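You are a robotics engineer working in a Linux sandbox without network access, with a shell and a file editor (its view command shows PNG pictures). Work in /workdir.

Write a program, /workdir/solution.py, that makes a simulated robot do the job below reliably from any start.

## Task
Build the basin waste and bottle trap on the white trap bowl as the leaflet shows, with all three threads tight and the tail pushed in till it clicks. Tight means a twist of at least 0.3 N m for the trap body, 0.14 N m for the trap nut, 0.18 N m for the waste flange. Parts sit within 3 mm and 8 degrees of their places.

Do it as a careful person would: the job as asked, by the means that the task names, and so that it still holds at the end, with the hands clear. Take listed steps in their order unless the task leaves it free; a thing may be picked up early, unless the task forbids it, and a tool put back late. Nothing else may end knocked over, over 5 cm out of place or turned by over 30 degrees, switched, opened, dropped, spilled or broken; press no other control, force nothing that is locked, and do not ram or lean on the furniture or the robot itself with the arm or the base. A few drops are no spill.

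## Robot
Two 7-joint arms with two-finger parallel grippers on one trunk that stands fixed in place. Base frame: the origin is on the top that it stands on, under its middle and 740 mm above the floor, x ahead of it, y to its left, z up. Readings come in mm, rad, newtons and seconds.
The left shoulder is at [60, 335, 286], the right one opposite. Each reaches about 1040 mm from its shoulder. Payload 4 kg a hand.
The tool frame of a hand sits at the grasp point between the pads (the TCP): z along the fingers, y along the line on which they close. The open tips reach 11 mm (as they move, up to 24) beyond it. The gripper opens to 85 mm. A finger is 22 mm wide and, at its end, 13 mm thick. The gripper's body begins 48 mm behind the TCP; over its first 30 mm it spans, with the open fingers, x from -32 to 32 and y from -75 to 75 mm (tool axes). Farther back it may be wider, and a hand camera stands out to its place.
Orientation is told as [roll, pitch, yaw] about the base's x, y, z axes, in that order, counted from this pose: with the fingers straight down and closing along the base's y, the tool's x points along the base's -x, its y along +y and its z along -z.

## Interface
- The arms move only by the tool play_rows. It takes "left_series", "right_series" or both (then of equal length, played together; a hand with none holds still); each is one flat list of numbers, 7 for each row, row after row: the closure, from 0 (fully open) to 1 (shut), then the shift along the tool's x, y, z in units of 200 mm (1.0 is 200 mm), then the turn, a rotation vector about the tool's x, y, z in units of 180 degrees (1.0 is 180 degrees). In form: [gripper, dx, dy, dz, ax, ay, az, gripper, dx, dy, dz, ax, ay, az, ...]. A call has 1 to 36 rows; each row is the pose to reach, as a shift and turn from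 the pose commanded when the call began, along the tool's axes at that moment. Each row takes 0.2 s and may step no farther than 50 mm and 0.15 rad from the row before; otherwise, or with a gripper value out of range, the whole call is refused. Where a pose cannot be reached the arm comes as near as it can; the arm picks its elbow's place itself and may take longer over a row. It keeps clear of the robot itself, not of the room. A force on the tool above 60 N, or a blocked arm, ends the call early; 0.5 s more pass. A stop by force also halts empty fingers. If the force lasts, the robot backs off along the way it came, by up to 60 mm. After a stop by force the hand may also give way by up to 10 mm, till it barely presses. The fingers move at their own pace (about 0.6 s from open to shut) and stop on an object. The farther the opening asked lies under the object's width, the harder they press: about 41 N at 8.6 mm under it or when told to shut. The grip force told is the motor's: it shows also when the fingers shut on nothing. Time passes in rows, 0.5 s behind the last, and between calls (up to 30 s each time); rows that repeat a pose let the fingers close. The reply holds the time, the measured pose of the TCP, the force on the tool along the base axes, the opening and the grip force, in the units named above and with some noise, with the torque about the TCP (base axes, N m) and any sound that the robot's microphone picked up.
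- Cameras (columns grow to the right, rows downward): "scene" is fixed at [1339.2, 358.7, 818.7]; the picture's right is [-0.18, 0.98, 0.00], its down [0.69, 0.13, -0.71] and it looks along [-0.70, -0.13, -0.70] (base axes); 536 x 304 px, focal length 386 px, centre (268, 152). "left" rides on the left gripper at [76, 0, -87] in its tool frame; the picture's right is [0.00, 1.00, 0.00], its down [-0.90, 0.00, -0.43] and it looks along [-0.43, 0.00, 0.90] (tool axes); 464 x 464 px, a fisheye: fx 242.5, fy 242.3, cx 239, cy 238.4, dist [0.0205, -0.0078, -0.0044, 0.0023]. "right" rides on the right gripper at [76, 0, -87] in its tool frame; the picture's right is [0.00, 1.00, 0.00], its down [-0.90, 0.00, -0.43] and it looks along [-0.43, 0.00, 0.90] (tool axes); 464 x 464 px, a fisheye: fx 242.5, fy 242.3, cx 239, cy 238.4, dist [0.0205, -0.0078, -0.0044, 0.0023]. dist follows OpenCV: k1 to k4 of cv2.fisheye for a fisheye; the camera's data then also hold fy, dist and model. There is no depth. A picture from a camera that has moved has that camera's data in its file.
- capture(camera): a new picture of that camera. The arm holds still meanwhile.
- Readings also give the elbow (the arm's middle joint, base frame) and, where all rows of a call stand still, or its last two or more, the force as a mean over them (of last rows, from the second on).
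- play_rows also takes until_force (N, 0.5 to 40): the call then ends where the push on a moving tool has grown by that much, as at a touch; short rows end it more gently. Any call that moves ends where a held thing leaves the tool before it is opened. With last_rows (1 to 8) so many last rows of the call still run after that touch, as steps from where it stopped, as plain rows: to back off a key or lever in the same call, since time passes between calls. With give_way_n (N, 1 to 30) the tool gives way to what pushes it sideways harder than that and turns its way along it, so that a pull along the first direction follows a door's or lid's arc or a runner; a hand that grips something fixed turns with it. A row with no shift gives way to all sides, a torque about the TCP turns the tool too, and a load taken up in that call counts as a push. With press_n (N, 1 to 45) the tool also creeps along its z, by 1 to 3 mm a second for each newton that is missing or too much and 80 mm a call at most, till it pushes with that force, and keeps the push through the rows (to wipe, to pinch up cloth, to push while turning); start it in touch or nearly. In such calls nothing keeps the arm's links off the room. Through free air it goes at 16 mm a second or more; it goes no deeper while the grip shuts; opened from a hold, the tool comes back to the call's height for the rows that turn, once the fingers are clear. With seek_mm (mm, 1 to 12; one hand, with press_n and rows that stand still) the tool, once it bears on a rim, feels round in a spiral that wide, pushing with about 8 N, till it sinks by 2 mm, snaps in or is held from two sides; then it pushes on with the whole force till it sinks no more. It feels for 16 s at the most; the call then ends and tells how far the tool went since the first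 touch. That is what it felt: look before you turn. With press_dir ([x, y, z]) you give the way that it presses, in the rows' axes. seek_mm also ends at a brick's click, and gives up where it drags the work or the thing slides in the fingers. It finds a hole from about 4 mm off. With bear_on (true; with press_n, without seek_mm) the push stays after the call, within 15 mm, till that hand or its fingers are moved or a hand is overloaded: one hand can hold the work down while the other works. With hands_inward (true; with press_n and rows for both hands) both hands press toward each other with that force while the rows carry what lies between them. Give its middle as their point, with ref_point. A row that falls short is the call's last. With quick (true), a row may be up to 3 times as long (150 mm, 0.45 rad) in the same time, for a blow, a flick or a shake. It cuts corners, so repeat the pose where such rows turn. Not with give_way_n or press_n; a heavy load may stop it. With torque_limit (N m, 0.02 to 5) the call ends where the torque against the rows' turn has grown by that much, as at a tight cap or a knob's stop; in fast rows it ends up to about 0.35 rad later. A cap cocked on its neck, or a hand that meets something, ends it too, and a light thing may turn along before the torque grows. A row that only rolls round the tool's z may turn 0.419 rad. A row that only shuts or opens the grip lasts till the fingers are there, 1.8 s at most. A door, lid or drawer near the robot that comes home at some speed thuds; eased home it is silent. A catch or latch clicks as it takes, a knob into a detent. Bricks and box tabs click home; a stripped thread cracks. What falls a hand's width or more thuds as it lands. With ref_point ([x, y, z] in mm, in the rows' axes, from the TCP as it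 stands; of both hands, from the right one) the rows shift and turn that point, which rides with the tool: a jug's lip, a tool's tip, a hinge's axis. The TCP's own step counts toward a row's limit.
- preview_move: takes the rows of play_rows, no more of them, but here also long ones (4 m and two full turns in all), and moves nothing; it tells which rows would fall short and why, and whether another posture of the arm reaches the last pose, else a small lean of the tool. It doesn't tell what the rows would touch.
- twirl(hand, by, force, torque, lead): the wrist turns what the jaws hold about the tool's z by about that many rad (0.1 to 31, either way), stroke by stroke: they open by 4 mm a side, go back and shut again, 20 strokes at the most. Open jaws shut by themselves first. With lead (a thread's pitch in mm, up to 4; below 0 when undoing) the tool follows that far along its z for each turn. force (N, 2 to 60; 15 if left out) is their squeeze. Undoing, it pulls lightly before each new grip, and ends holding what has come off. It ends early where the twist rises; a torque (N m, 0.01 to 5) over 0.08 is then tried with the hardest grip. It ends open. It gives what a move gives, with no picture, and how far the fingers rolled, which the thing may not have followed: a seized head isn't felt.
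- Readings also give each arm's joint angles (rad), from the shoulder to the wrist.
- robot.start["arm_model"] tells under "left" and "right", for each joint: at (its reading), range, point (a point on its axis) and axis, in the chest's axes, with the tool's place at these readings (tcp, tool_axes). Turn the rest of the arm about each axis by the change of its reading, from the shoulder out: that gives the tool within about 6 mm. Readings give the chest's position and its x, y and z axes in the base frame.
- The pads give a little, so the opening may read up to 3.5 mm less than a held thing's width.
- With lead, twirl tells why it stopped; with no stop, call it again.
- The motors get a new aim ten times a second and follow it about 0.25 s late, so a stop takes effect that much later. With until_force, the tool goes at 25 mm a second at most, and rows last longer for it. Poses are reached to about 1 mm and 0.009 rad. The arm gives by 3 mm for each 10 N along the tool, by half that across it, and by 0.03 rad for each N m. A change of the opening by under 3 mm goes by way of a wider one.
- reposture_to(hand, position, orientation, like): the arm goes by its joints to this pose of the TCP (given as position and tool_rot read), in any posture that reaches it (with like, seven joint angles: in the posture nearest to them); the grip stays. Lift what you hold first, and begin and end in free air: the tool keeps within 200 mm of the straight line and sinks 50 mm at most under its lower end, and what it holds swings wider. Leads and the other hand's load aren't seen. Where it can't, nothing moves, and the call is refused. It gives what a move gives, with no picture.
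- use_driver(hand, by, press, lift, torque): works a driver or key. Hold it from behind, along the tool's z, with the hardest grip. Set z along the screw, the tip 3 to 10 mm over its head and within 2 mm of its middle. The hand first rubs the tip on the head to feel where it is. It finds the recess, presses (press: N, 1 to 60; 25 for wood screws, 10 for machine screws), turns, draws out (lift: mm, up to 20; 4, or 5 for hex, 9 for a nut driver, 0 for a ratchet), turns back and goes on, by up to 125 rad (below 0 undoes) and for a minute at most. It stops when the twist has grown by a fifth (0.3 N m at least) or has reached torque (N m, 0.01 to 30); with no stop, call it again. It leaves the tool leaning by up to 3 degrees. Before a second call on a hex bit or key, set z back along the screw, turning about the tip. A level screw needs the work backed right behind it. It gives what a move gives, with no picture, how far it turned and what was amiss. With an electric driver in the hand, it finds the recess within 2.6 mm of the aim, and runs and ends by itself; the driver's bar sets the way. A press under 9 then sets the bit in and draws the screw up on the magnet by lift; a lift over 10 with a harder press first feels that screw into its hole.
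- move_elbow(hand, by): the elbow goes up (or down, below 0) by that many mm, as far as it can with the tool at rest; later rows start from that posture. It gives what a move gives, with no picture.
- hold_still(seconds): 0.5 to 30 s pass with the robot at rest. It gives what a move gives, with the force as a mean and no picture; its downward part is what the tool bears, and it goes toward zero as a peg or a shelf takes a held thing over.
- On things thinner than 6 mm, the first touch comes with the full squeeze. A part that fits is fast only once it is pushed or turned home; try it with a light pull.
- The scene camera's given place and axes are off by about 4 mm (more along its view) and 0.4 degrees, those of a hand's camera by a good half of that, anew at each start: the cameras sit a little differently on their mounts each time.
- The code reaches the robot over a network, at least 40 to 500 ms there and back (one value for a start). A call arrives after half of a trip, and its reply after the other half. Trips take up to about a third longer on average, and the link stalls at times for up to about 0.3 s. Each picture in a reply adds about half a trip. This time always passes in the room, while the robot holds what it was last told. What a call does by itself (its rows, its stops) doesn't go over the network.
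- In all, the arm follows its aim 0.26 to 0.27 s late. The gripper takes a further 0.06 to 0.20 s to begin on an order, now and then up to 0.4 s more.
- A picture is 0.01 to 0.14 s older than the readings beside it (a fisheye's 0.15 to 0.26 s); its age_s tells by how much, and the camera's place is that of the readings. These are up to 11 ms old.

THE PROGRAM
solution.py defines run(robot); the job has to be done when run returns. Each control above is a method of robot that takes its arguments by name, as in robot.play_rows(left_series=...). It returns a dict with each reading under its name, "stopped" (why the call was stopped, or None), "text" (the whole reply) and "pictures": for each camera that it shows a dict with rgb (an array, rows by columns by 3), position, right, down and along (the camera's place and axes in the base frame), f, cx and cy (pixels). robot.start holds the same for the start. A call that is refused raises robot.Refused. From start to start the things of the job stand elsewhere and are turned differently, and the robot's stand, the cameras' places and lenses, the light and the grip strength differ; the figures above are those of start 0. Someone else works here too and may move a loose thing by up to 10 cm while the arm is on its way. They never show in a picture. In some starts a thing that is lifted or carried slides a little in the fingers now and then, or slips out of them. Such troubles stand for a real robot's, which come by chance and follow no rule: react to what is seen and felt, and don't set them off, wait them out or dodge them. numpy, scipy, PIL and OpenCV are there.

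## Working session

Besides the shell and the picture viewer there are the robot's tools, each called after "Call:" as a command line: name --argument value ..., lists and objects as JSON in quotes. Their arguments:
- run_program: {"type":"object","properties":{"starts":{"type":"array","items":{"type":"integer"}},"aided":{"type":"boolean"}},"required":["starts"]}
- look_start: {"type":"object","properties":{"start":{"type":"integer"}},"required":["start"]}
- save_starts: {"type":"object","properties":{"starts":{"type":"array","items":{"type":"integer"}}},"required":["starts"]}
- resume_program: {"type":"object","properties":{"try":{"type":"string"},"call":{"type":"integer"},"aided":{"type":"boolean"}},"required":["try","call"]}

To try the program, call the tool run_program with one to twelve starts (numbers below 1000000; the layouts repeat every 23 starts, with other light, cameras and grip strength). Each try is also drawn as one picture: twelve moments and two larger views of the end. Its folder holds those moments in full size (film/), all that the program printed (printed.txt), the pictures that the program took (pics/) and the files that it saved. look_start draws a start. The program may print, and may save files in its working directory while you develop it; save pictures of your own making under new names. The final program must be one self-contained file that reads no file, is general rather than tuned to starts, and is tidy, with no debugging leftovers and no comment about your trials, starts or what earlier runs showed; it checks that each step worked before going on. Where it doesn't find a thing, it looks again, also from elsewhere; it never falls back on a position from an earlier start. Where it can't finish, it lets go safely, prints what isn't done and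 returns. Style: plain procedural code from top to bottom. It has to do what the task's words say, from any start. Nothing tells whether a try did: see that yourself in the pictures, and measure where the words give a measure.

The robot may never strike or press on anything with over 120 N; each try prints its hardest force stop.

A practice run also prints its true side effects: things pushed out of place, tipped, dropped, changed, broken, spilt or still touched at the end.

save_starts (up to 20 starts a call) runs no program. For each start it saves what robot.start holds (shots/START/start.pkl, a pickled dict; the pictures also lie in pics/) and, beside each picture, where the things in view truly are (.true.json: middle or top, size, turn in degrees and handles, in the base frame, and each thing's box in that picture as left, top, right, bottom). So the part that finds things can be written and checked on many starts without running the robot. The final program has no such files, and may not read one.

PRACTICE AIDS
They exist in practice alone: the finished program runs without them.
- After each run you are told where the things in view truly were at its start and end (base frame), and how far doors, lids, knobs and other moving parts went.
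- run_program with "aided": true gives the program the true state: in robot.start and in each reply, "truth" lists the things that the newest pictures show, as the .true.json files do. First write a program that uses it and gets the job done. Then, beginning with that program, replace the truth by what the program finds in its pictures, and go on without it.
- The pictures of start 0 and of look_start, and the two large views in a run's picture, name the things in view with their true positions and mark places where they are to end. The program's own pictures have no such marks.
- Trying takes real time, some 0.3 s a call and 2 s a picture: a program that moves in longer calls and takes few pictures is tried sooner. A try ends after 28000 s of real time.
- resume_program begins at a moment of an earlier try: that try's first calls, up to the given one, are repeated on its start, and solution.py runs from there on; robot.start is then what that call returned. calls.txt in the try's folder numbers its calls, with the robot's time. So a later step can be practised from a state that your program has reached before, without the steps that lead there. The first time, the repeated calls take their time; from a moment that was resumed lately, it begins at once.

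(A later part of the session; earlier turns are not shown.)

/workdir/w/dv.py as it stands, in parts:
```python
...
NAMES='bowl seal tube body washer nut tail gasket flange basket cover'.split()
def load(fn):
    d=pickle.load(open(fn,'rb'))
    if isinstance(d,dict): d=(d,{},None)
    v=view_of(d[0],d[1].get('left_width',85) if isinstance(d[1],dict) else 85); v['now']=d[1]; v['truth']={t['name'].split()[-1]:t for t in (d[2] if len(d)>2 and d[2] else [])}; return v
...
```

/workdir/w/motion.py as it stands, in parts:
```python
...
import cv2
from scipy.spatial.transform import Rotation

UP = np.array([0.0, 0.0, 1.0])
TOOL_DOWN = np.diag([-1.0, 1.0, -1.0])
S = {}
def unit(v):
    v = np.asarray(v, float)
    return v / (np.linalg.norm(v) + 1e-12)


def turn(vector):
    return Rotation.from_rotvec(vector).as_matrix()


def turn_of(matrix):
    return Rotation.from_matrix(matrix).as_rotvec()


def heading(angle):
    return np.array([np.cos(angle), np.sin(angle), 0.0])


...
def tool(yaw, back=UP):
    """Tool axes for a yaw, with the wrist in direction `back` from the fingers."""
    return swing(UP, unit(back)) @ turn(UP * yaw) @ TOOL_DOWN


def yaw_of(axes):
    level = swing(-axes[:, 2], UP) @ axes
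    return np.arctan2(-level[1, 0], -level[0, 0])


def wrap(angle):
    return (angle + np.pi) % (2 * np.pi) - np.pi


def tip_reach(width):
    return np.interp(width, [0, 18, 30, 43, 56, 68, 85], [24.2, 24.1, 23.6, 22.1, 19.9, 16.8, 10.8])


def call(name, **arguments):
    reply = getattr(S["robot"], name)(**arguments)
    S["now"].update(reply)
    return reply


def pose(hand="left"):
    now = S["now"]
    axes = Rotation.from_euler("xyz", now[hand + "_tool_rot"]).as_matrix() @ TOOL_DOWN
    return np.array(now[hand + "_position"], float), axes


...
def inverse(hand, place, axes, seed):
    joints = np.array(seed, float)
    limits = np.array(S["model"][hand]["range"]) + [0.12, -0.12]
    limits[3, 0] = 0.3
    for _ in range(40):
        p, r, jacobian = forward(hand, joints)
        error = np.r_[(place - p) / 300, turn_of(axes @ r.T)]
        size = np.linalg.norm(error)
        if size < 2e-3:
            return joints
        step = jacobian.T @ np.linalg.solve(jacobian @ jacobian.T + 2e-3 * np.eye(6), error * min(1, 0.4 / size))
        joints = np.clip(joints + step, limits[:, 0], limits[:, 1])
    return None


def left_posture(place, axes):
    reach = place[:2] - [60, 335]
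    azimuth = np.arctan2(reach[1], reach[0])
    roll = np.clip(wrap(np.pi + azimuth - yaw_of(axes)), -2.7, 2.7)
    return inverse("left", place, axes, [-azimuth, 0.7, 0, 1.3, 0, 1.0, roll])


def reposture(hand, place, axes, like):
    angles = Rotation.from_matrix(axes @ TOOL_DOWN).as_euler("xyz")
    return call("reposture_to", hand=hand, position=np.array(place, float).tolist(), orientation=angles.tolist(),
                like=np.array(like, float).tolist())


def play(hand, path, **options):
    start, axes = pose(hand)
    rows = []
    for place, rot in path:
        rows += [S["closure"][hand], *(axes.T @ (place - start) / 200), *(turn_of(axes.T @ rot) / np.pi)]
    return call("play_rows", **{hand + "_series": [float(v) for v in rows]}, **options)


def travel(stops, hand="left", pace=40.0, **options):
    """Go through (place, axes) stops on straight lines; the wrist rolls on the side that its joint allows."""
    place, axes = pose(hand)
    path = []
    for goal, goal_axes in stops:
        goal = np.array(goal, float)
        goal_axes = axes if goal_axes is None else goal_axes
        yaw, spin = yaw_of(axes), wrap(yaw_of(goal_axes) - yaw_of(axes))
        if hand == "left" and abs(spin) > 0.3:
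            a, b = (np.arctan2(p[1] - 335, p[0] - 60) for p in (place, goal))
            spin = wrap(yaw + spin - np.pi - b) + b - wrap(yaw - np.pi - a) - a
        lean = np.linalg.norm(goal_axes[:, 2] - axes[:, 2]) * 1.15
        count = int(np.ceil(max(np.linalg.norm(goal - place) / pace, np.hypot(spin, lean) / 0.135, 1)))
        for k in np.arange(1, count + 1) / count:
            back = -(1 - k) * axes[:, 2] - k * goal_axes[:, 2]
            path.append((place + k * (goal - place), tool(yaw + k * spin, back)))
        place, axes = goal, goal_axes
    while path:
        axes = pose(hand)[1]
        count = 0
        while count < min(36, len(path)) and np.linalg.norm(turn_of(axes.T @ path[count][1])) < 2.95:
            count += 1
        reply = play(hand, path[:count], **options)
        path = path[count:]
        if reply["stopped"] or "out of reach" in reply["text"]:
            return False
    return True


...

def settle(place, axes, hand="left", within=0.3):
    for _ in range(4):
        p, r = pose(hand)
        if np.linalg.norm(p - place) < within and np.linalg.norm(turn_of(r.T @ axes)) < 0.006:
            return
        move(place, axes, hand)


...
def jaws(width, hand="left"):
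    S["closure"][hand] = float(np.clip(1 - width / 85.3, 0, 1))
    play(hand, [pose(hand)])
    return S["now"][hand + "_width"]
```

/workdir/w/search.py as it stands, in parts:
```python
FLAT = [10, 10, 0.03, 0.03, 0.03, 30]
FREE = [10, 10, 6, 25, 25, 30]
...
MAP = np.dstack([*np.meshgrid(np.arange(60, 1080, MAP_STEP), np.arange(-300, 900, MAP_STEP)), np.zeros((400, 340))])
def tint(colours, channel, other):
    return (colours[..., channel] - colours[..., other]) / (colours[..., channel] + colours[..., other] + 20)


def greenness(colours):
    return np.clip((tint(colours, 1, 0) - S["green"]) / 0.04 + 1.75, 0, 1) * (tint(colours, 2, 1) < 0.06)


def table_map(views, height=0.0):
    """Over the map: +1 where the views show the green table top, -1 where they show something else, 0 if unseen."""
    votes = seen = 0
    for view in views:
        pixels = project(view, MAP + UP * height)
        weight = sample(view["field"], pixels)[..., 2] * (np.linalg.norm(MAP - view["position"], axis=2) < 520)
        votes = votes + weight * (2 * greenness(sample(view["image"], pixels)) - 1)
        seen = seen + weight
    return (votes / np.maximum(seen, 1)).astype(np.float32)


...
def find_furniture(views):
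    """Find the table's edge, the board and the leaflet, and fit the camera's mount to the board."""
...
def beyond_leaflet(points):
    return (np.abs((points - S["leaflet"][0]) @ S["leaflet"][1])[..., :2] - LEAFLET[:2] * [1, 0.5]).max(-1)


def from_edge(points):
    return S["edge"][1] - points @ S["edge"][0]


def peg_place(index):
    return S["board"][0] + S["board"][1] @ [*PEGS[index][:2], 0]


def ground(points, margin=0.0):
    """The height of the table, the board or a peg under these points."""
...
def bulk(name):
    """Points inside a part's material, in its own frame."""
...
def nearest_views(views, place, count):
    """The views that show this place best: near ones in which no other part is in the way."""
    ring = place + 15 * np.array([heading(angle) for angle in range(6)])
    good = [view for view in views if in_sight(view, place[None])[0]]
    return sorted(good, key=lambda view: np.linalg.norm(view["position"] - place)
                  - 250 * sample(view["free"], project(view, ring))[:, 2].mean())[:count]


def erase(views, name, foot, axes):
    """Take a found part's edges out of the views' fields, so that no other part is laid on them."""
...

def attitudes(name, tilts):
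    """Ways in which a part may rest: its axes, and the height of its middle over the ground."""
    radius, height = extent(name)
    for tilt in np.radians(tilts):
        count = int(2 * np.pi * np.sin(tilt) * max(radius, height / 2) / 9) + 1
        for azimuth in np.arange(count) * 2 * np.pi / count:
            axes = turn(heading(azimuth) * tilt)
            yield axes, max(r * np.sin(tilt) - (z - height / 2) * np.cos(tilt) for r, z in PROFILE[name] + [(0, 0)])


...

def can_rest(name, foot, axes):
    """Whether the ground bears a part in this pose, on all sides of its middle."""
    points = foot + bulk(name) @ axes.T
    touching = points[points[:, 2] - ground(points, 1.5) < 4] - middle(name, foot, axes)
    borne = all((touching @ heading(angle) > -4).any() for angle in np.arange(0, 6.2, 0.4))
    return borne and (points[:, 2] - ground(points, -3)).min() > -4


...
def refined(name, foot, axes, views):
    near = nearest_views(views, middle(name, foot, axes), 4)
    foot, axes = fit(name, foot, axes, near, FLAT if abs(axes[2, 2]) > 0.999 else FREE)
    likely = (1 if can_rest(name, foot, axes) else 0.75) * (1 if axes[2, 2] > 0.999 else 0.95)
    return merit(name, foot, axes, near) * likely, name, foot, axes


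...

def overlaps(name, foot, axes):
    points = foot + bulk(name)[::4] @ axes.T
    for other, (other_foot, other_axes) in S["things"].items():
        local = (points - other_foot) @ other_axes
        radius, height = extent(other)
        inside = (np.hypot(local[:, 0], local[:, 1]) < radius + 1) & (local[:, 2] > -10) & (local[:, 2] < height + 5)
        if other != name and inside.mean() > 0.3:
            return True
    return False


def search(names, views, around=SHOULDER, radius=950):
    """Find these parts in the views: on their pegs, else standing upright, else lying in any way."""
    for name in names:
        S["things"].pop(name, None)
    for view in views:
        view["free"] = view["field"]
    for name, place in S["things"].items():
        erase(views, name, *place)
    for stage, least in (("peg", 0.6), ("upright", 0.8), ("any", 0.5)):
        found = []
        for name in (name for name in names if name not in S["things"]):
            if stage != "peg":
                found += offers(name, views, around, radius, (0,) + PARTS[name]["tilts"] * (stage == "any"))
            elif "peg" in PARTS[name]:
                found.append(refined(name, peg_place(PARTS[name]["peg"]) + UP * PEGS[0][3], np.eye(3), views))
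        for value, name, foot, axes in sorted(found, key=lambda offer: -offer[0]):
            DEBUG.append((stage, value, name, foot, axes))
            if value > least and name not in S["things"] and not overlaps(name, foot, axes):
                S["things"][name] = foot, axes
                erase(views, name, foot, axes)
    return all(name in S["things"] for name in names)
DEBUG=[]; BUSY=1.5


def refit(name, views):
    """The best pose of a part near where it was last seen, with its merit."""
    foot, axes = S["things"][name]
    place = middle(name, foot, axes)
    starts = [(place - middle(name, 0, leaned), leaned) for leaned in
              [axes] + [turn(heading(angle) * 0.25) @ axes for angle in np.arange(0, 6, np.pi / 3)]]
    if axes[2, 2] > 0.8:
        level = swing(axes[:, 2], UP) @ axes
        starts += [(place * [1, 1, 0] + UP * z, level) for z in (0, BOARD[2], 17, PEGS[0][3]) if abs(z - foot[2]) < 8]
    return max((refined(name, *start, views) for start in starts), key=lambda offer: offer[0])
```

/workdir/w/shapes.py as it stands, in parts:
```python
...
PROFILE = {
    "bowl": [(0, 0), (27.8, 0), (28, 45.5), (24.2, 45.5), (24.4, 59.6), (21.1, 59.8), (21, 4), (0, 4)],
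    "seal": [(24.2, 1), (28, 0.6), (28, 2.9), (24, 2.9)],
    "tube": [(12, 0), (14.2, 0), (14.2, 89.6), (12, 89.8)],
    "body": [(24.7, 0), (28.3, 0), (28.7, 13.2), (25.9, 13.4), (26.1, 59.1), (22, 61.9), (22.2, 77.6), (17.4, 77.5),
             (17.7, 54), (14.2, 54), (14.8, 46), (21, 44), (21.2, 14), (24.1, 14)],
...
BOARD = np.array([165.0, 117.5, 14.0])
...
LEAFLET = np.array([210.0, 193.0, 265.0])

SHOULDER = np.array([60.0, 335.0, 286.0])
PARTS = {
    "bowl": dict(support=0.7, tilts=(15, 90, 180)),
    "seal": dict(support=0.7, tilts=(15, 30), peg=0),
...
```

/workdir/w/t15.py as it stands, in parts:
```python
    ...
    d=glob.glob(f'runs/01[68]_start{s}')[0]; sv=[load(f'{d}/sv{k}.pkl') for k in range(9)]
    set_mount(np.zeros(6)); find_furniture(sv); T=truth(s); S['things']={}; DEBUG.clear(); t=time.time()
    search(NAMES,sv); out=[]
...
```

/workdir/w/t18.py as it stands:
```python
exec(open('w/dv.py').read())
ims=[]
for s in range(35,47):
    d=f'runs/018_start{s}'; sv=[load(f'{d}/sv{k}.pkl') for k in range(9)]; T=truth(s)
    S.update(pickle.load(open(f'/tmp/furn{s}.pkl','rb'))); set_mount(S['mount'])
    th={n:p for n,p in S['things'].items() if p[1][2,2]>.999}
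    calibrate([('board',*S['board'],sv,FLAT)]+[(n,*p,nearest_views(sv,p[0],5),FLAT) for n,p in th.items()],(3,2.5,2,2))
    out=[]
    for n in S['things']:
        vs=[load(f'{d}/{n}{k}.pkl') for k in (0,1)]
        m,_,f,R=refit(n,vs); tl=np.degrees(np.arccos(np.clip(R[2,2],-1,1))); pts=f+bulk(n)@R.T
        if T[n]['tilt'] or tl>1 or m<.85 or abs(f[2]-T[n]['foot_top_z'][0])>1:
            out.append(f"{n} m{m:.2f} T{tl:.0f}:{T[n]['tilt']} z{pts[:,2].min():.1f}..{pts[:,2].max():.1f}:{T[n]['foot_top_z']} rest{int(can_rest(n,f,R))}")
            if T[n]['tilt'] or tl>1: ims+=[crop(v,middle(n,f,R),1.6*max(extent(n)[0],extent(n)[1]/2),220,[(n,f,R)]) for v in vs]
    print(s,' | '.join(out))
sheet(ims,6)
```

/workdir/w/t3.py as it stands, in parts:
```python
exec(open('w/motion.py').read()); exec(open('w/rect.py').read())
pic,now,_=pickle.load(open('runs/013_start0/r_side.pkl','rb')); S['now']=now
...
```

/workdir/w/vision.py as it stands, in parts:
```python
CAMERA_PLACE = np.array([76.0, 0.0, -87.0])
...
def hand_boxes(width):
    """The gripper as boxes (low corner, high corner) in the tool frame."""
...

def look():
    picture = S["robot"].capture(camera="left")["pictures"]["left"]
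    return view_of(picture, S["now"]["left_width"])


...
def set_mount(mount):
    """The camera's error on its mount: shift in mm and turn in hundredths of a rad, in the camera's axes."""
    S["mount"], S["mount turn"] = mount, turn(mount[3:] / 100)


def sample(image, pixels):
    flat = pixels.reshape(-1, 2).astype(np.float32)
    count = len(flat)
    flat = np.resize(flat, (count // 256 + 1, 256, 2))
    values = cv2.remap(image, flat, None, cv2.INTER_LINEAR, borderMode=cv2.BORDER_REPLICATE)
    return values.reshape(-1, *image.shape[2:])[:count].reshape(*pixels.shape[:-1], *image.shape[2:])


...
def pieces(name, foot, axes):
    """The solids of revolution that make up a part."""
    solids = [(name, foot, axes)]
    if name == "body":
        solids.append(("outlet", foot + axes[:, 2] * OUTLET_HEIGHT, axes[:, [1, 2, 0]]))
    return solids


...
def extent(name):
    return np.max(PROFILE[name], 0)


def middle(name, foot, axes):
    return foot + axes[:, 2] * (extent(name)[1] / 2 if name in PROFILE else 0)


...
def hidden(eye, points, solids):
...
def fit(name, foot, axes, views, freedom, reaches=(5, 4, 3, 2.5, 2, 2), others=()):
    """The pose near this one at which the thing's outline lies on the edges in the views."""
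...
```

View /workdir/w/a.png

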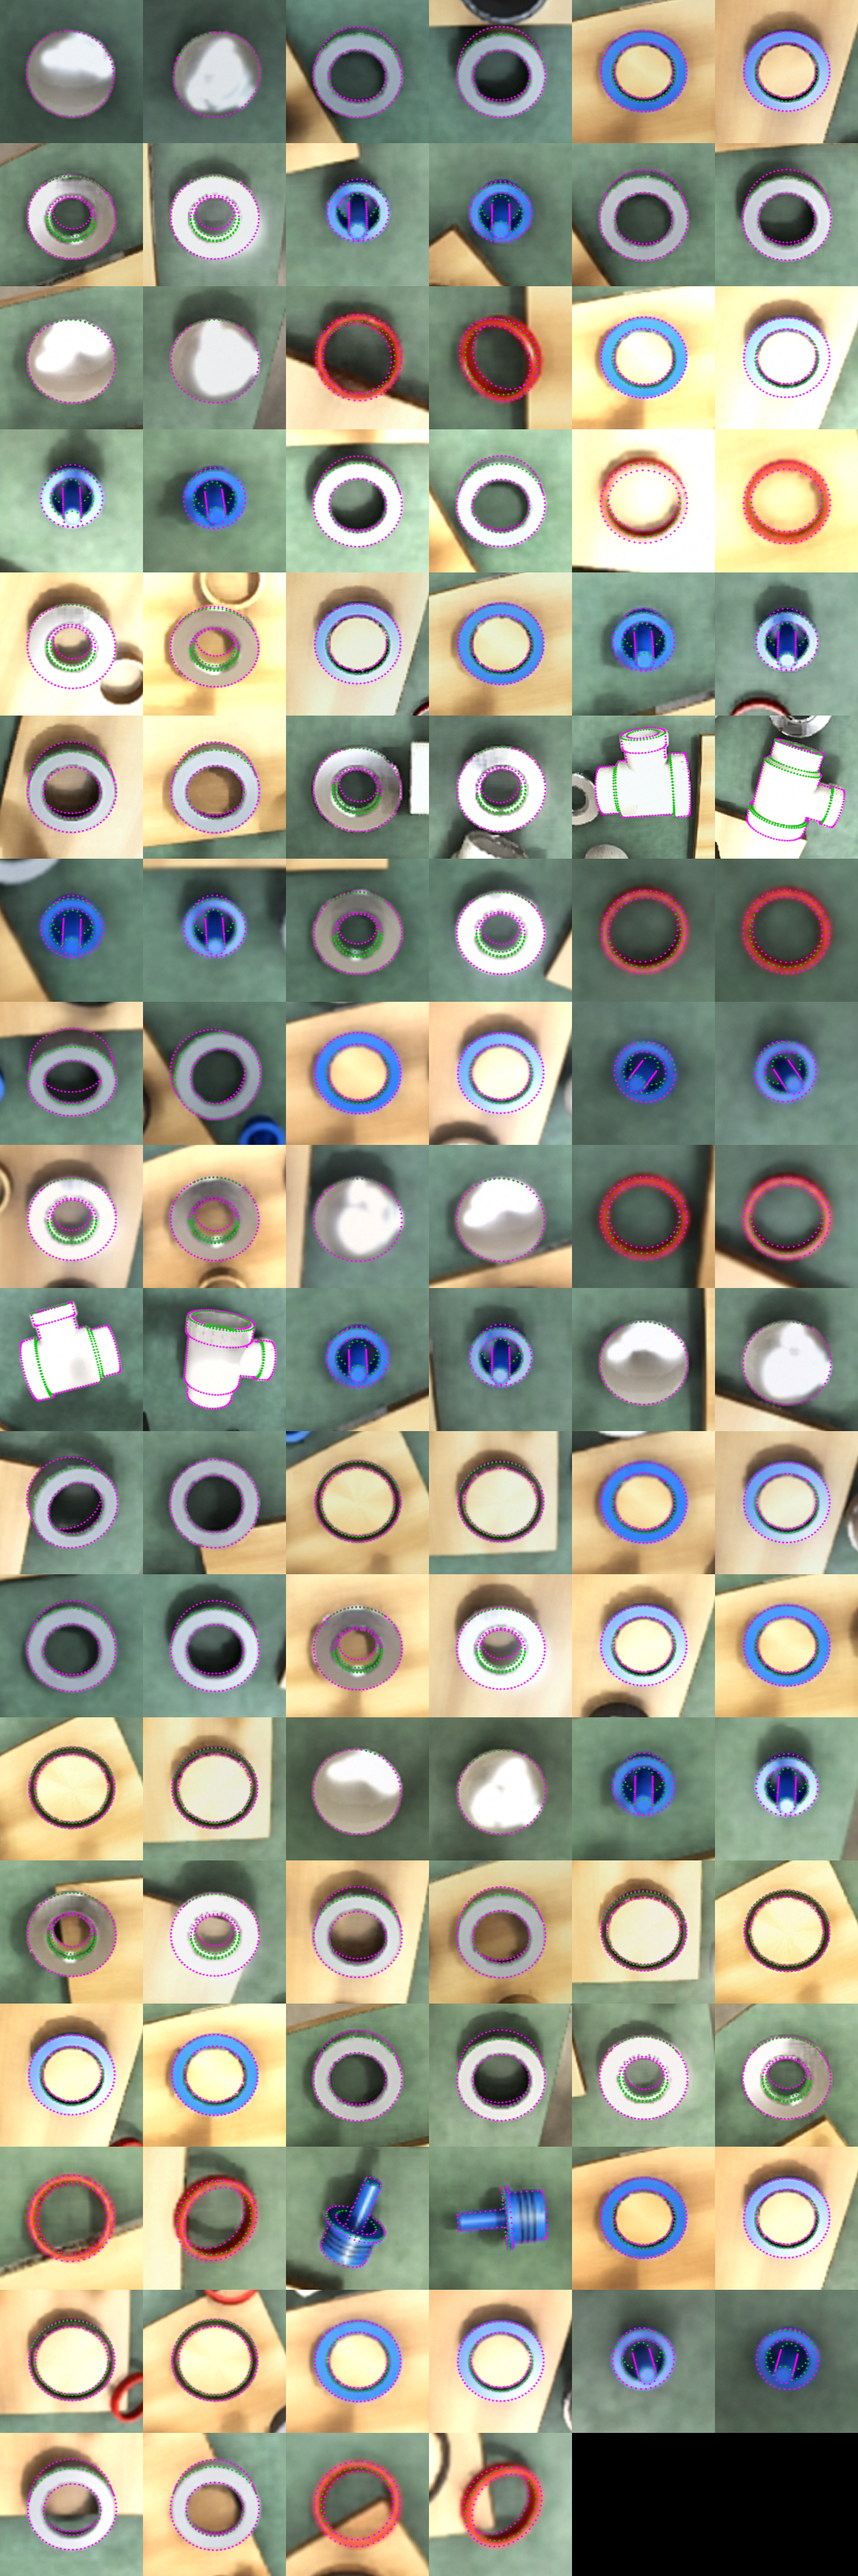

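```bash
cd /workdir
python3 - <<'E'
s=open('w/shapes.py').read()
a=s.index('PARTS = {')
s=s[:a]+'''
# The parts in the leaflet's order. support: the share of its outline that pictures show as edges. tilts: how it may
# lie, in degrees. grips: (height on its axis, depth behind the finger tips, width). on: the part that centres it.
# rest and seat: the height of its foot when set on and when home. thread: (pitch, twist needed, twist aimed at).
PARTS = {
    "bowl": dict(support=0.7, tilts=(15, 90, 180), grips=[(35, 10, 55.7), (22, 10, 55.7)], seat=0),
    "seal": dict(support=0.7, tilts=(15, 30), peg=0, grips=[(2.5, 2.2, 55.6)], on="bowl", rest=46.5, seat=46),
    "tube": dict(support=0.65, tilts=(90,), peg=1, grips=[(78, 10, 28.6)], on="bowl", rest=4, seat=4),
    "body": dict(support=0.5, tilts=(16, 92, 180), grips=[(70, 6, 43.2), (74, 5, 43.2), (50, 8, 51.5), (7, 5, 56.5)],
                 on="bowl", rest=56, seat=50, thread=(2.0, 0.3, 0.42)),
    "washer": dict(support=0.6, tilts=(15, 30, 45), grips=[(7, 4.5, 38.7)], on="body", rest=125.5, seat=125),
    "nut": dict(support=0.68, tilts=(17, 34, 90, 180), grips=[(12, 6, 52.3)], on="body", rest=123, seat=117,
                thread=(2.0, 0.14, 0.22)),
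    "tail": dict(support=0.55, tilts=(82, 180), peg=3, grips=[(73.5, 4.5, 52.3), (45, 8, 32)], on="nut", rest=98,
                 seat=98),
    "gasket": dict(support=0.7, tilts=(15, 30), peg=2, grips=[(2.8, 2.5, 53)], on="tail", rest=174, seat=174),
    "flange": dict(support=0.6, tilts=(20, 40, 160, 180), grips=[(14.5, 4.5, 58.5)], on="tail", rest=172.6, seat=168,
                   thread=(1.5, 0.18, 0.28)),
    "basket": dict(support=0.62, tilts=(20, 82, 110, 145), grips=[(35, 7, 8.8), (8, 5, 24.4)], on="flange", rest=166,
                   seat=166),
    "cover": dict(support=0.65, tilts=(22, 44, 160, 180), grips=[(18.5, 4.5, 47)], on="basket", rest=193, seat=193),
}

# Hand poses (x, y, z, yaw in degrees, outward lean) whose views together cover the left arm's part of the table.
LOOKOUTS = [(430, 340, 250, 135, 0), (600, 440, 250, 135, 0), (730, 540, 230, 135, 0.35), (760, 540, 230, 215, 0.45),
            (640, 380, 230, 225, 0.1), (640, 260, 230, 300, 0), (460, 230, 230, 225, 0), (420, 70, 230, 225, 0),
            (380, 130, 230, 135, 0)]
'''
s=s.replace("SHOULDER = np.array([60.0, 335.0, 286.0])\n","")
open('w/shapes.py','w').write(s)

s=open('w/motion.py').read()
s=s.replace("S = {}\n","SHOULDER = np.array([60.0, 335.0, 286.0])\nS = {}\n")
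s=s.replace('''    S["now"].update(reply)
''','''    S["now"].update(reply)
    S["heard"] += "".join(line for line in reply["text"].splitlines() if line.startswith("heard"))
''')
s=s.replace("    limits[3, 0] = 0.3\n","    limits[3] += [0.2, 0.1]\n")
a=s.index('def left_posture'); b=s.index('def reposture')
s=s[:a]+'''def azimuth_of(place):
    return np.arctan2(place[1] - SHOULDER[1], place[0] - SHOULDER[0])


def roll_for(place, axes):
    """About where the left wrist's last joint stands at this pose."""
    return wrap(np.pi + azimuth_of(place) - yaw_of(axes))


def left_posture(place, axes):
    seed = [-azimuth_of(place), 0.7, 0, 1.3, 0, 1.0, np.clip(roll_for(place, axes), -2.7, 2.7)]
    return inverse("left", place, axes, seed)


'''+s[b:]
a=s.index('def travel'); b=s.index('def settle')
s=s[:a]+'''def line_to(goal, goal_axes, hand, pace):
    """Poses on the straight way to a goal; the left wrist rolls on the side that its joint allows."""
    place, axes = pose(hand)
    yaw, spin = yaw_of(axes), wrap(yaw_of(goal_axes) - yaw_of(axes))
    if hand == "left" and abs(spin) > 0.3:
        allowed = S["now"]["left_joint angles"][6] - roll_for(goal, goal_axes) + azimuth_of(goal) - azimuth_of(place)
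        spin += 2 * np.pi * round((allowed - spin) / (2 * np.pi))
    lean = np.linalg.norm(goal_axes[:, 2] - axes[:, 2]) * 1.15
    count = int(np.ceil(max(np.linalg.norm(goal - place) / pace, (abs(spin) + lean) / 0.135, 1)))
    return [(place + k * (goal - place), tool(yaw + k * spin, -(1 - k) * axes[:, 2] - k * goal_axes[:, 2]))
            for k in np.arange(1, count + 1) / count]


def follow(path, hand="left", **options):
    """Play a path in as few calls as may be. Tells whether it ran to its end."""
    while path:
        axes = pose(hand)[1]
        count = 1
        while count < min(36, len(path)) and np.linalg.norm(turn_of(axes.T @ path[count][1])) < 2.95:
            count += 1
        if play(hand, path[:count], **options)["stopped"]:
            return False
        if len(path) > count and np.linalg.norm(pose(hand)[0] - path[count - 1][0]) > 8:
            return False
        path = path[count:]
    return True


def move(place, axes=None, hand="left", pace=40.0, **options):
    axes = pose(hand)[1] if axes is None else axes
    return follow(line_to(np.array(place, float), axes, hand, pace), hand, **options)


'''+s[b:]
s+='''

def rest(hand="left"):
    play(hand, [pose(hand)])
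'''
s=s.replace('''    play(hand, [pose(hand)])
    return S["now"][hand + "_width"]
''','''    rest(hand)
    return S["now"][hand + "_width"]
''')
open('w/motion.py','w').write(s)

s=open('w/vision.py').read()
s=s.replace('''def look():
''','''def look():
    rest()
''')
open('w/vision.py','w').write(s)

s=open('w/search.py').read()
s=s.replace('''/ 0.04 + 1.75, 0, 1) * (tint(colours, 2, 1) < 0.06)''','''/ 0.04 + 1.75, 0, 1) * (tint(colours, 2, 1) < 0.06)''')
s=s.replace('''        votes = votes + weight * (2 * greenness(sample(view["image"], pixels)) - 1)''','''        colours = sample(view["image"], pixels)
        votes = votes + weight * (2 * greenness(colours) * (tint(colours, 1, 0) < 0.33) - 1)''')
s=s.replace('''    foot, axes = fit(name, foot, axes, near, FLAT if abs(axes[2, 2]) > 0.999 else FREE)
    likely = (1 if can_rest(name, foot, axes) else 0.75) * (1 if axes[2, 2] > 0.999 else 0.95)
''','''    flat = is_flat(axes)
    foot, axes = fit(name, foot, axes, near, FLAT if flat else FREE)
    likely = (1 if can_rest(name, foot, axes) else 0.75) * (1 if flat else 0.95 if tilt_of(axes) > 0.06 else 0.85)
''')
s=s.replace('''def can_rest''','''def tilt_of(axes):
    return np.arccos(np.clip(axes[2, 2], -1, 1))


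def is_flat(axes):
    return abs(axes[2, 2]) > 0.9999


def can_rest''')
s=s.replace("ground(points, 1.5) < 4]","ground(points, 1.5) < 5]")
s=s.replace('''def attitudes(name, tilts):''','''def standing_height(name, tilt):
    """The height of a part's middle over the ground when it touches it at this tilt."""
    return max(r * np.sin(tilt) - (z - extent(name)[1] / 2) * np.cos(tilt) for r, z in PROFILE[name] + [(0, 0)])


def attitudes(name, tilts):''')
s=s.replace('''            axes = turn(heading(azimuth) * tilt)
            yield axes, max(r * np.sin(tilt) - (z - height / 2) * np.cos(tilt) for r, z in PROFILE[name] + [(0, 0)])''','''            yield turn(heading(azimuth) * tilt), standing_height(name, tilt)''')
a=s.index('def overlaps'); b=s.index('def search')
s=s[:a]+'''def known():
    return [(name, *place) for name, place in (*S["things"].items(), *S["stack"].items())]


def overlaps(name, foot, axes):
    points = foot + bulk(name)[::4] @ axes.T
    for other, other_foot, other_axes in known():
        local = (points - other_foot) @ other_axes
        radius, height = extent(other)
        inside = (np.hypot(local[:, 0], local[:, 1]) < radius + 1) & (local[:, 2] > -10) & (local[:, 2] < height + 5)
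        if inside.mean() > 0.3:
            return True
    return False


'''+s[b:]
s=s.replace('''    for name, place in S["things"].items():
        erase(views, name, *place)
''','''    for thing in known():
        erase(views, *thing)
''')
s=s.replace('''def search(names, views, around=SHOULDER, radius=950):''','''def search(names, views, around=SHOULDER, radius=950, doubt=0.55):''').replace('''("any", 0.5))''','''("any", doubt))''').replace('("peg", 0.6)','("peg", 0.7)')
s=s.replace('''            elif "peg" in PARTS[name]:''','''            elif "peg" in PARTS[name] and nearest_views(views, peg_place(PARTS[name]["peg"]), 1):''')
s=s.replace('''            DEBUG.append((stage, value, name, foot, axes))
''','').replace("DEBUG=[]; BUSY=1.5\n","").replace("BUSY *","1.5 *")
s=s.replace('''    starts = [(place - middle(name, 0, leaned), leaned) for leaned in
              [axes] + [turn(heading(angle) * 0.25) @ axes for angle in np.arange(0, 6, np.pi / 3)]]''','''    leans = [axes] + [turn(heading(angle) * 0.25) @ axes for angle in np.arange(0, 6, np.pi / 3)]
    starts = [(place - middle(name, 0, leaned), leaned) for leaned in leans]''')
open('w/search.py','w').write(s)
E
cat > w/plan.py <<'E'


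def arm_boxes(width):
    """The gripper with its camera, the block opposite and the wrist."""
    more = [((30, -18, -125), (99, 18, -85)), ((-61, -40, -135), (-30, 40, -98)), ((-48, -48, -330), (48, 48, -125))]
    return np.vstack([hand_boxes(width), more])


def box_points(boxes, count):
    steps = np.stack(np.meshgrid(*[np.linspace(0, 1, count)] * 3), -1).reshape(-1, 3)
    return (boxes[:, None, 0] + steps * (boxes[:, None, 1] - boxes[:, None, 0])).reshape(-1, 3)


def moving_boxes():
    """The left gripper as it is now, with the part that it holds."""
    boxes = arm_boxes(85 * (1 - S["closure"]["left"]) if not S["held"] else S["now"]["left_width"])
    if S["held"]:
        name, foot, axes = S["held"]
        points = foot + bulk(name) @ axes.T
        boxes = np.vstack([boxes, [(points.min(0), points.max(0))]])
    return boxes


def obstacles(but=None):
    """Points on all that stands up from the table: parts, the leaflet and the right hand."""
    clouds = [foot + bulk(name) @ axes.T for name, foot, axes in known() if name != but]
    if "body" in S["stack"]:
        clouds += [S["stack"]["body"][0] + bulk("body")[400::3] @ turn(UP * roll) for roll in np.arange(0, 6, 0.7)]
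    if "leaflet" in S:
        u, v = (grid.ravel() for grid in np.meshgrid(np.linspace(-1, 1, 36), np.linspace(0, 1, 28)))
        clouds.append(S["leaflet"][0] + (np.c_[u, v - 0.5, v] * LEAFLET) @ S["leaflet"][1].T)
    place, axes = pose("right")
    clouds.append(place + box_points(arm_boxes(S["now"]["right_width"]), 5) @ axes.T)
    return np.vstack(clouds)


def clearance(place, axes, boxes, cloud):
    local = (cloud - place) @ axes
    local = local[(np.abs(local[:, :2]) < 135).all(1), None]
    return np.maximum(boxes[:, 0] - local, local - boxes[:, 1]).max(2).min(initial=35)


def sunk(place, axes, boxes):
    """How far these boxes reach into the table, the board or a peg."""
    points = place + box_points(boxes, 4) @ axes.T
    return (ground(points, 1.0) - points[:, 2]).max()


def raised(place, axes, boxes, cloud):
    """The lowest place at or over this one where the hand is above all loose parts and clear of everything else."""
    tops = [(foot + bulk(name) @ own.T)[:, 2].max() for name, (foot, own) in S["things"].items()]
    lowest = place[2] + (box_points(boxes, 2) @ axes[2]).min()
    place = place + UP * max(0, max(tops + [58]) + 12 - lowest)
    while clearance(place, axes, boxes, cloud) < 14:
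        place = place + UP * 7
    return place


def go(goal, axes):
    """Take the left hand to a pose: up, across over all that is in the way, and down with care."""
    boxes, cloud, pace = moving_boxes(), obstacles(), 28 if S["held"] else 42
    way = [pose()] + line_to(goal, axes, "left", pace)
    heights = maximum_filter1d([raised(*stop, boxes, cloud)[2] for stop in way], 3)
    path = [way[0]]
    for (place, stop_axes), height in zip(way, heights):
        last, step = path[-1][0], np.r_[place[:2], height] - path[-1][0]
        count = int(np.linalg.norm(step) / (pace + 4)) + 1
        path += [(last + step * (k + 1) / count, stop_axes) for k in range(count)]
    if not follow(path[1:]):
        return False
    if pose()[0][2] > goal[2] + 2 and not move(goal, axes, pace=5, until_force=8):
        return False
    return np.linalg.norm(pose()[0] - goal) < 6


def view_pose(target, yaw, height):
    """A safe pose over a target, leaning outward no more than the arm's reach asks."""
    boxes, cloud = moving_boxes(), obstacles()
    for lean in np.arange(0, 0.85, 0.1):
        back = UP * np.cos(lean) - heading(azimuth_of(target)) * np.sin(lean)
        axes = tool(yaw, back)
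        place = raised(target + back * (height - target[2]) / back[2], axes, boxes, cloud)
        if left_posture(place, axes) is not None:
            return place, axes
    return None


def side_view(name, yaw):
    """A pose from which a part is in plain view, well to the side of this yaw."""
    place = middle(name, *S["things"][name])
    solids = [solid for other in known() if other[0] != name for solid in pieces(*other)]
    points = S["things"][name][0] + bulk(name)[::10] @ S["things"][name][1].T
    choices = []
    for spin in (-1.5, 1.5, -2.2, 2.2, -0.9, 0.9):
        found = view_pose(place, yaw + spin, points[:, 2].max() + 65)
        if found:
            covered = hidden(found[0] + found[1] @ CAMERA_PLACE, points, solids).mean()
            choices.append((8 * covered + abs(abs(spin) - 1.6) + 0.2 * roll_for(*found) ** 2, found))
    return min(choices, key=lambda choice: choice[0])[1] if choices else None


def grasp_choices(name):
    """Ways to take a part as (cost, tool axes, point between the pads, depth, width), the cheapest first."""
    foot, own = S["things"][name]
    axis, now = own[:, 2], pose()[1]
    level = np.array([0.0, 1, 0]) if is_flat(own) else unit(np.cross(UP, axis))
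    choices = []
    for angle in np.arange(24) * np.pi / 12:
        closing = turn(axis * angle) @ level
        for pitch in np.arange(-32, 33) / 12 if abs(closing[2]) < 0.5 else ():
            along = turn(closing * pitch) @ -axis
            if along[2] < -0.45:
                axes = np.stack([np.cross(closing, along), closing, along], 1)
                roll = abs(roll_for(foot, axes))
                cost = (pitch != 0) + pitch ** 2 + 0.8 * np.arccos(min(1, -along[2])) ** 2 + 2 * closing[2] ** 2
                cost += 0.02 * roll + max(0, roll - 1.8) ** 2 + 0.05 * min(1, np.linalg.norm(axes - now))
                choices += [(cost + 0.3 * rank + 1.0 * (rank > 0 and pitch == 0), axes, foot + axis * height, depth, width)
                            for rank, (height, depth, width) in enumerate(PARTS[name]["grips"])]
    return sorted(choices, key=lambda choice: choice[0])


def standoff(name, place, axes):
    """The pose from which the open fingers go straight in: 25 mm short of the part."""
    points = (S["things"][name][0] + bulk(name) @ S["things"][name][1].T - place) @ axes
    return place + axes[:, 2] * (points[:, 2].min() - 45)


def best_grasp(name):
    """The best way to take a part as (place, axes, width), or None."""
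    foot, own = S["things"][name]
    cloud, itself = obstacles(name), foot + bulk(name) @ own.T
    best = np.inf, None
    for cost, axes, contact, depth, width in grasp_choices(name):
        if cost >= best[0]:
            break
        boxes = np.vstack([arm_boxes(width + 2), hand_boxes(width + SPARE)])
        place = contact + axes[:, 2] * (depth - tip_reach(width))
        place = place + UP * max(0, sunk(place, axes, boxes) + 0.3 + 2 * (1 + axes[2, 2]))
        across, _, deep = (contact - place) @ axes
        if abs(across) > 8 or tip_reach(width) - deep < min(depth - 0.8, 3) or clearance(place, axes, boxes, itself) < 0:
            continue
        room = clearance(place, axes, boxes, cloud)
        cost += 0.05 * abs(across) + 0.015 * max(0, 12 - room) ** 2
        if room > -0.5 and cost < best[0]:
            ready = standoff(name, place, axes)
            if all(left_posture(p, axes) is not None for p in (place, ready, ready + UP * max(0, 150 - ready[2]))):
                best = cost, (place, axes, width)
    return best[1]


def plain_table(spot, radius):
    near = (np.linalg.norm(MAP - spot, axis=2) < radius) & (from_edge(MAP) > 8)
    return (S["table"][near] > 0).mean() > 0.97


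def free_spots():
    """Places on the table with room to stand a part, the nearest to the hand first."""
    cloud = obstacles()
    cloud = cloud[cloud[:, 2] < 200]
    spots = MAP[::6, ::6].reshape(-1, 3)
    reach = np.linalg.norm((spots - SHOULDER)[:, :2], axis=1)
    spots = spots[(reach > 330) & (reach < 660) & (from_edge(spots) > 70) & (beyond_leaflet(spots) > 70)]
    around = spots[:, None] + [radius * heading(angle) for radius in (15, 32) for angle in np.arange(0, 6, 0.5)]
    height = ground(around, 8)
    even = (height.max(1) == height.min(1)) & (height[:, 0] <= BOARD[2])
    spots = spots[even] + UP * height[even, :1]
    room = cKDTree(cloud[:, :2]).query(spots[:, :2])[0]
    cost = np.linalg.norm(spots - pose()[0], axis=1) + 8 * np.maximum(0, 85 - room) + 3 * np.maximum(0, 130 - from_edge(spots))
    return (spot for spot in spots[np.argsort(cost)][np.argsort(np.argsort(cost))[room > 45].argsort()[:0].tolist() or slice(None)])
E
python3 - <<'E'
s=open('/workdir/w/plan.py').read()
a=s.index('    return (spot for spot in spots[np.argsort(cost)]')
s=s[:a]+'''    return [spots[k] for k in np.argsort(cost)[:120] if room[k] > 45 and (spots[k, 2] or plain_table(spots[k], 45))]


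def landing(spots):
    """A pose that stands the held part on one of these spots, upright or as nearly so as the hand can lean."""
    name, foot, own = S["held"]
    boxes = np.vstack([arm_boxes(S["now"]["left_width"]), hand_boxes(S["now"]["left_width"] + SPARE)])
    cloud = obstacles()
    pitch = np.arccos(np.clip(-own[2, 2], -1, 1))
    for lean in np.arange(min(pitch, 1.1), -0.01, -0.1):
        for spot in spots[:12]:
            choices = []
            for roll in np.arange(-2.4, 2.5, 0.3):
                level = tool(np.pi + azimuth_of(spot) - roll)
                axes = turn(unit(np.cross(level @ own[:, 2], UP)) * lean) @ level
                place = spot + UP * standing_height(name, pitch - lean) - axes @ middle(name, foot, own)
                room = clearance(place, axes, boxes, cloud)
                if room > 8 and sunk(place, axes, boxes) < 1.5:
                    inward = axes[:, 2] @ -heading(azimuth_of(spot))
                    choices.append((0.1 * abs(roll) + inward - 0.03 * room, place, axes))
            for _, place, axes in sorted(choices, key=lambda choice: choice[0]):
                if all(left_posture(place + UP * up, axes) is not None for up in (0, 140)):
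                    return place, axes
    return None


def holding_pose(spot):
    """The pose in which the right hand holds the bowl at this spot, from beyond the table's edge."""
    inward = turn(UP * np.radians(-7)) @ -S["edge"][0]
    along = inward * np.cos(np.radians(13)) - UP * np.sin(np.radians(13))
    closing = np.cross(inward, UP)
    return spot * [1, 1, 0] + UP * 27 - inward * 7, np.stack([np.cross(closing, along), closing, along], 1)


def right_posture(place, axes):
    return inverse("right", place, axes, [0.03, 1.34, -0.28, 1.49, 2.16, -1.27, -0.43])


def work_spots():
    """Free places along the table's edge, between the arms, where the right hand can hold the bowl; the best first."""
    between = np.array([410.0, 30, 0])
    between += S["edge"][0] * (from_edge(between) - 79)
    cloud = obstacles("bowl")
    cloud = cloud[from_edge(cloud) > 0]
    spots = []
    for along in np.arange(-90, 91, 15):
        spot = between + along * np.cross(UP, S["edge"][0])
        room = np.linalg.norm((cloud - spot)[:, :2], axis=1).min()
        if room > 60 and plain_table(spot, 50) and right_posture(*holding_pose(spot)) is not None:
            spots.append((abs(along) + 3 * max(0, 105 - room), spot))
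    return [spot for _, spot in sorted(spots, key=lambda choice: choice[0])]
'''
s=s.replace('''

def arm_boxes''','''

SPARE = 14.0


def arm_boxes''',1)
open('/workdir/w/plan.py','w').write(s)
s=open('/workdir/w/motion.py').read()
s=s.replace("from scipy.spatial.transform import Rotation","from scipy.ndimage import maximum_filter1d\nfrom scipy.spatial import cKDTree\nfrom scipy.spatial.transform import Rotation")
open('/workdir/w/motion.py','w').write(s)
E
cat > w/t19.py <<'E'
exec(open('w/dv.py').read())
S['stack']={}; S['held']=None; S['closure']={'left':0,'right':0}
for s in map(int,sys.argv[1:]):
    d=glob.glob(f'runs/01[68]_start{s}')[0]; sv=[load(f'{d}/sv{k}.pkl') for k in range(9)]; S['now']=dict(sv[-1]['now'])
    S.update(pickle.load(open(f'/tmp/furn{s}.pkl','rb'))); set_mount(np.zeros(6)); find_furniture(sv); S['stack']={}; out=[]; t=time.time()
    miss=[n for n in NAMES if n not in S['things']]
    if miss: search(miss,sv)
    W=work_spots(); out.append(f'spot {W[0][:2].round() if W else None}')
    for n in NAMES:
        g=best_grasp(n)
        if g is None: out.append(n+' NONE'); S['things'].pop(n); continue
        p,R,w=g; f,A=S['things'][n]; pitch=np.degrees(np.arccos(np.clip(-R[:,2]@A[:,2],-1,1))); room=clearance(p,R,arm_boxes(w+SPARE),obstacles(n))
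        sv_=side_view(n,yaw_of(R)); o=''
        if pitch>1 or room<10 or sv_ is None or R[2,2]>-.99 or abs(roll_for(p,R))>2: o=f'{n} p{pitch:.0f} l{np.degrees(np.arccos(-R[2,2])):.0f} room{room:.0f} j{roll_for(p,R):.1f} w{w:.0f}'+' noside'*(sv_ is None)
        S['things'].pop(n)
        if pitch>1 or n=='bowl':
            S['held']=(n,(f-p)@R,R.T@A); S['now']['left_width']=w; S['now']['left_position']=p
            L=landing(W if n=='bowl' else free_spots()); S['held']=None
            o+=' ->none' if L is None else f' ->{L[0].round()} t{np.degrees(tilt_of(L[1]@R.T@A)):.0f}'
        if o: out.append(o)
        S['stack'][n]=(W[0]+UP*PARTS[n]['seat'],np.eye(3))
        if n=='bowl':
            p,R=holding_pose(W[0]); S['now']['right_position']=p; S['now']['right_tool_rot']=Rotation.from_matrix(R@TOOL_DOWN).as_euler('xyz'); S['now']['right_width']=56
    print(s,'%.0fs'%(time.time()-t),' | '.join(out),flush=True)
E
sed -i "s/^set_mount(np.zeros(6))/set_mount(np.zeros(6)); S.update(stack={},things={},held=None,heard='')/" w/dv.py
python3 w/t19.py $(seq 23 34) > /tmp/o1 2>&1 & python3 w/t19.py $(seq 35 45) >/tmp/o2 2>&1; wait; cat /tmp/o1 /tmp/o2
```

```text
23 14s spot [409.  31.] | bowl p19 l19 room35 j-0.1 w56 ->[406.  33.  44.] t0 | washer p5 l23 room21 j0.5 w39 ->[456. 151.  26.] t0 | basket p5 l5 room35 j0.9 w9 ->[653. 581.  52.] t0
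24 15s spot [409.  31.] | bowl p24 l24 room35 j-0.0 w56 ->[406.  34.  44.] t0 | body p5 l10 room35 j-0.2 w43 ->[653. 438. 100.] t0 | washer p0 l17 room18 j-1.4 w39 | flange p0 l10 room27 j0.7 w58 | basket p5 l5 room35 j0.6 w9 ->[635. 456.  66.] t0
25 13s spot [409.  31.] | bowl p24 l24 room35 j-0.1 w56 ->[406.  34.  44.] t0 | washer p19 l10 room34 j0.6 w39 ->[331. 138.  24.] t0
26 10s spot [409.  31.] |  ->[409.  31.  45.] t0 | washer p5 l5 room14 j0.7 w39 ->[671. 421.  39.] t0 | basket p14 l14 room35 j0.0 w9 ->[650. 437.  66.] t0
27 9s spot [409.  31.] | bowl p19 l19 room35 j0.0 w56 ->[406.  33.  44.] t0
28 6s spot [409.  31.] | bowl p5 l5 room35 j-0.1 w56 ->[409.  32.  45.] t0 | nut p10 l7 room35 j-0.9 w52 ->[382. 221.  26.] t0
29 5s spot [409.  31.] |  ->[409.  31.  45.] t0 | basket p5 l5 room35 j0.1 w9 ->[689. 402.  66.] t0
30 8s spot [409.  31.] | bowl p14 l14 room35 j0.1 w56 ->[407.  33.  45.] t0 | basket p5 l5 room35 j0.9 w9 ->[689. 420.  66.] t0
31 4s spot [409.  31.] |  ->[409.  31.  45.] t0 | flange p5 l5 room35 j0.8 w58 ->[689. 384.  43.] t0 | basket p0 l21 room35 j0.7 w9
32 4s spot [409.  31.] | bowl p5 l5 room35 j0.7 w56 ->[408.  32.  45.] t0
33 4s spot [409.  31.] |  ->[409.  31.  45.] t0 | flange p33 l12 room35 j-0.7 w58 ->[682. 401.  41.] t0
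34 8s spot [398.  21.] | bowl p14 l14 room35 j0.5 w56 ->[396.  22.  45.] t0 | nut p14 l6 room14 j-0.6 w52 ->[655. 417.  40.] t0 | basket p5 l5 room35 j0.6 w9 ->[689. 384.  66.] t0
35 10s spot [409.  31.] |  ->[409.  31.  45.] t0 | cover p19 l19 room35 j0.0 w47 ->[667. 419.  48.] t0
36 14s spot [409.  31.] | bowl p19 l19 room35 j-0.1 w56 ->[406.  33.  44.] t0 | washer p14 l9 room33 j0.1 w39 ->[688. 523.  26.] t0 | cover p5 l5 room35 j0.8 w47 ->[689. 384.  49.] t0
37 8s spot [398.  21.] | bowl p14 l14 room35 j0.5 w56 ->[398.  23.  45.] t0
38 14s spot [409.  31.] |  ->[409.  31.  45.] t0 | body p81 l20 room35 j-0.7 w56 ->[686. 425.  36.] t18 | flange p10 l10 room35 j0.5 w58 ->[688. 509.  29.] t0
39 10s spot [409.  31.] | bowl p19 l19 room35 j0.1 w56 ->[406.  33.  44.] t0 | washer p5 l5 room35 j0.7 w39 ->[546. 419.  39.] t0 | nut p0 l16 room14 j-0.4 w52
40 9s spot [409.  31.] | bowl p5 l5 room35 j0.9 w56 ->[408.  32.  45.] t0 | body p33 l61 room35 j-0.9 w43 ->[399. 158.  83.] t0 | basket p14 l14 room35 j-0.0 w9 ->[686. 402.  66.] t0
41 7s spot [409.  31.] | bowl p14 l14 room24 j0.0 w56 ->[407.  33.  45.] t0 | nut p14 l5 room28 j0.6 w52 ->[508. 381.  40.] t0
42 3s spot [409.  31.] |  ->[409.  31.  45.] t0
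43 6s spot [409.  31.] |  ->[409.  31.  45.] t0 | cover p10 l10 room35 j-0.1 w47 ->[652. 601.  35.] t0
44 10s spot [409.  31.] | bowl p14 l14 room14 j0.5 w56 ->[407.  33.  45.] t0 | washer p0 l26 room23 j0.7 w39 | basket p81 l15 room35 j-0.6 w9 ->[679. 401.  59.] t18
45 8s spot [409.  31.] | bowl p19 l19 room35 j-0.0 w56 ->[406.  33.  44.] t0
```

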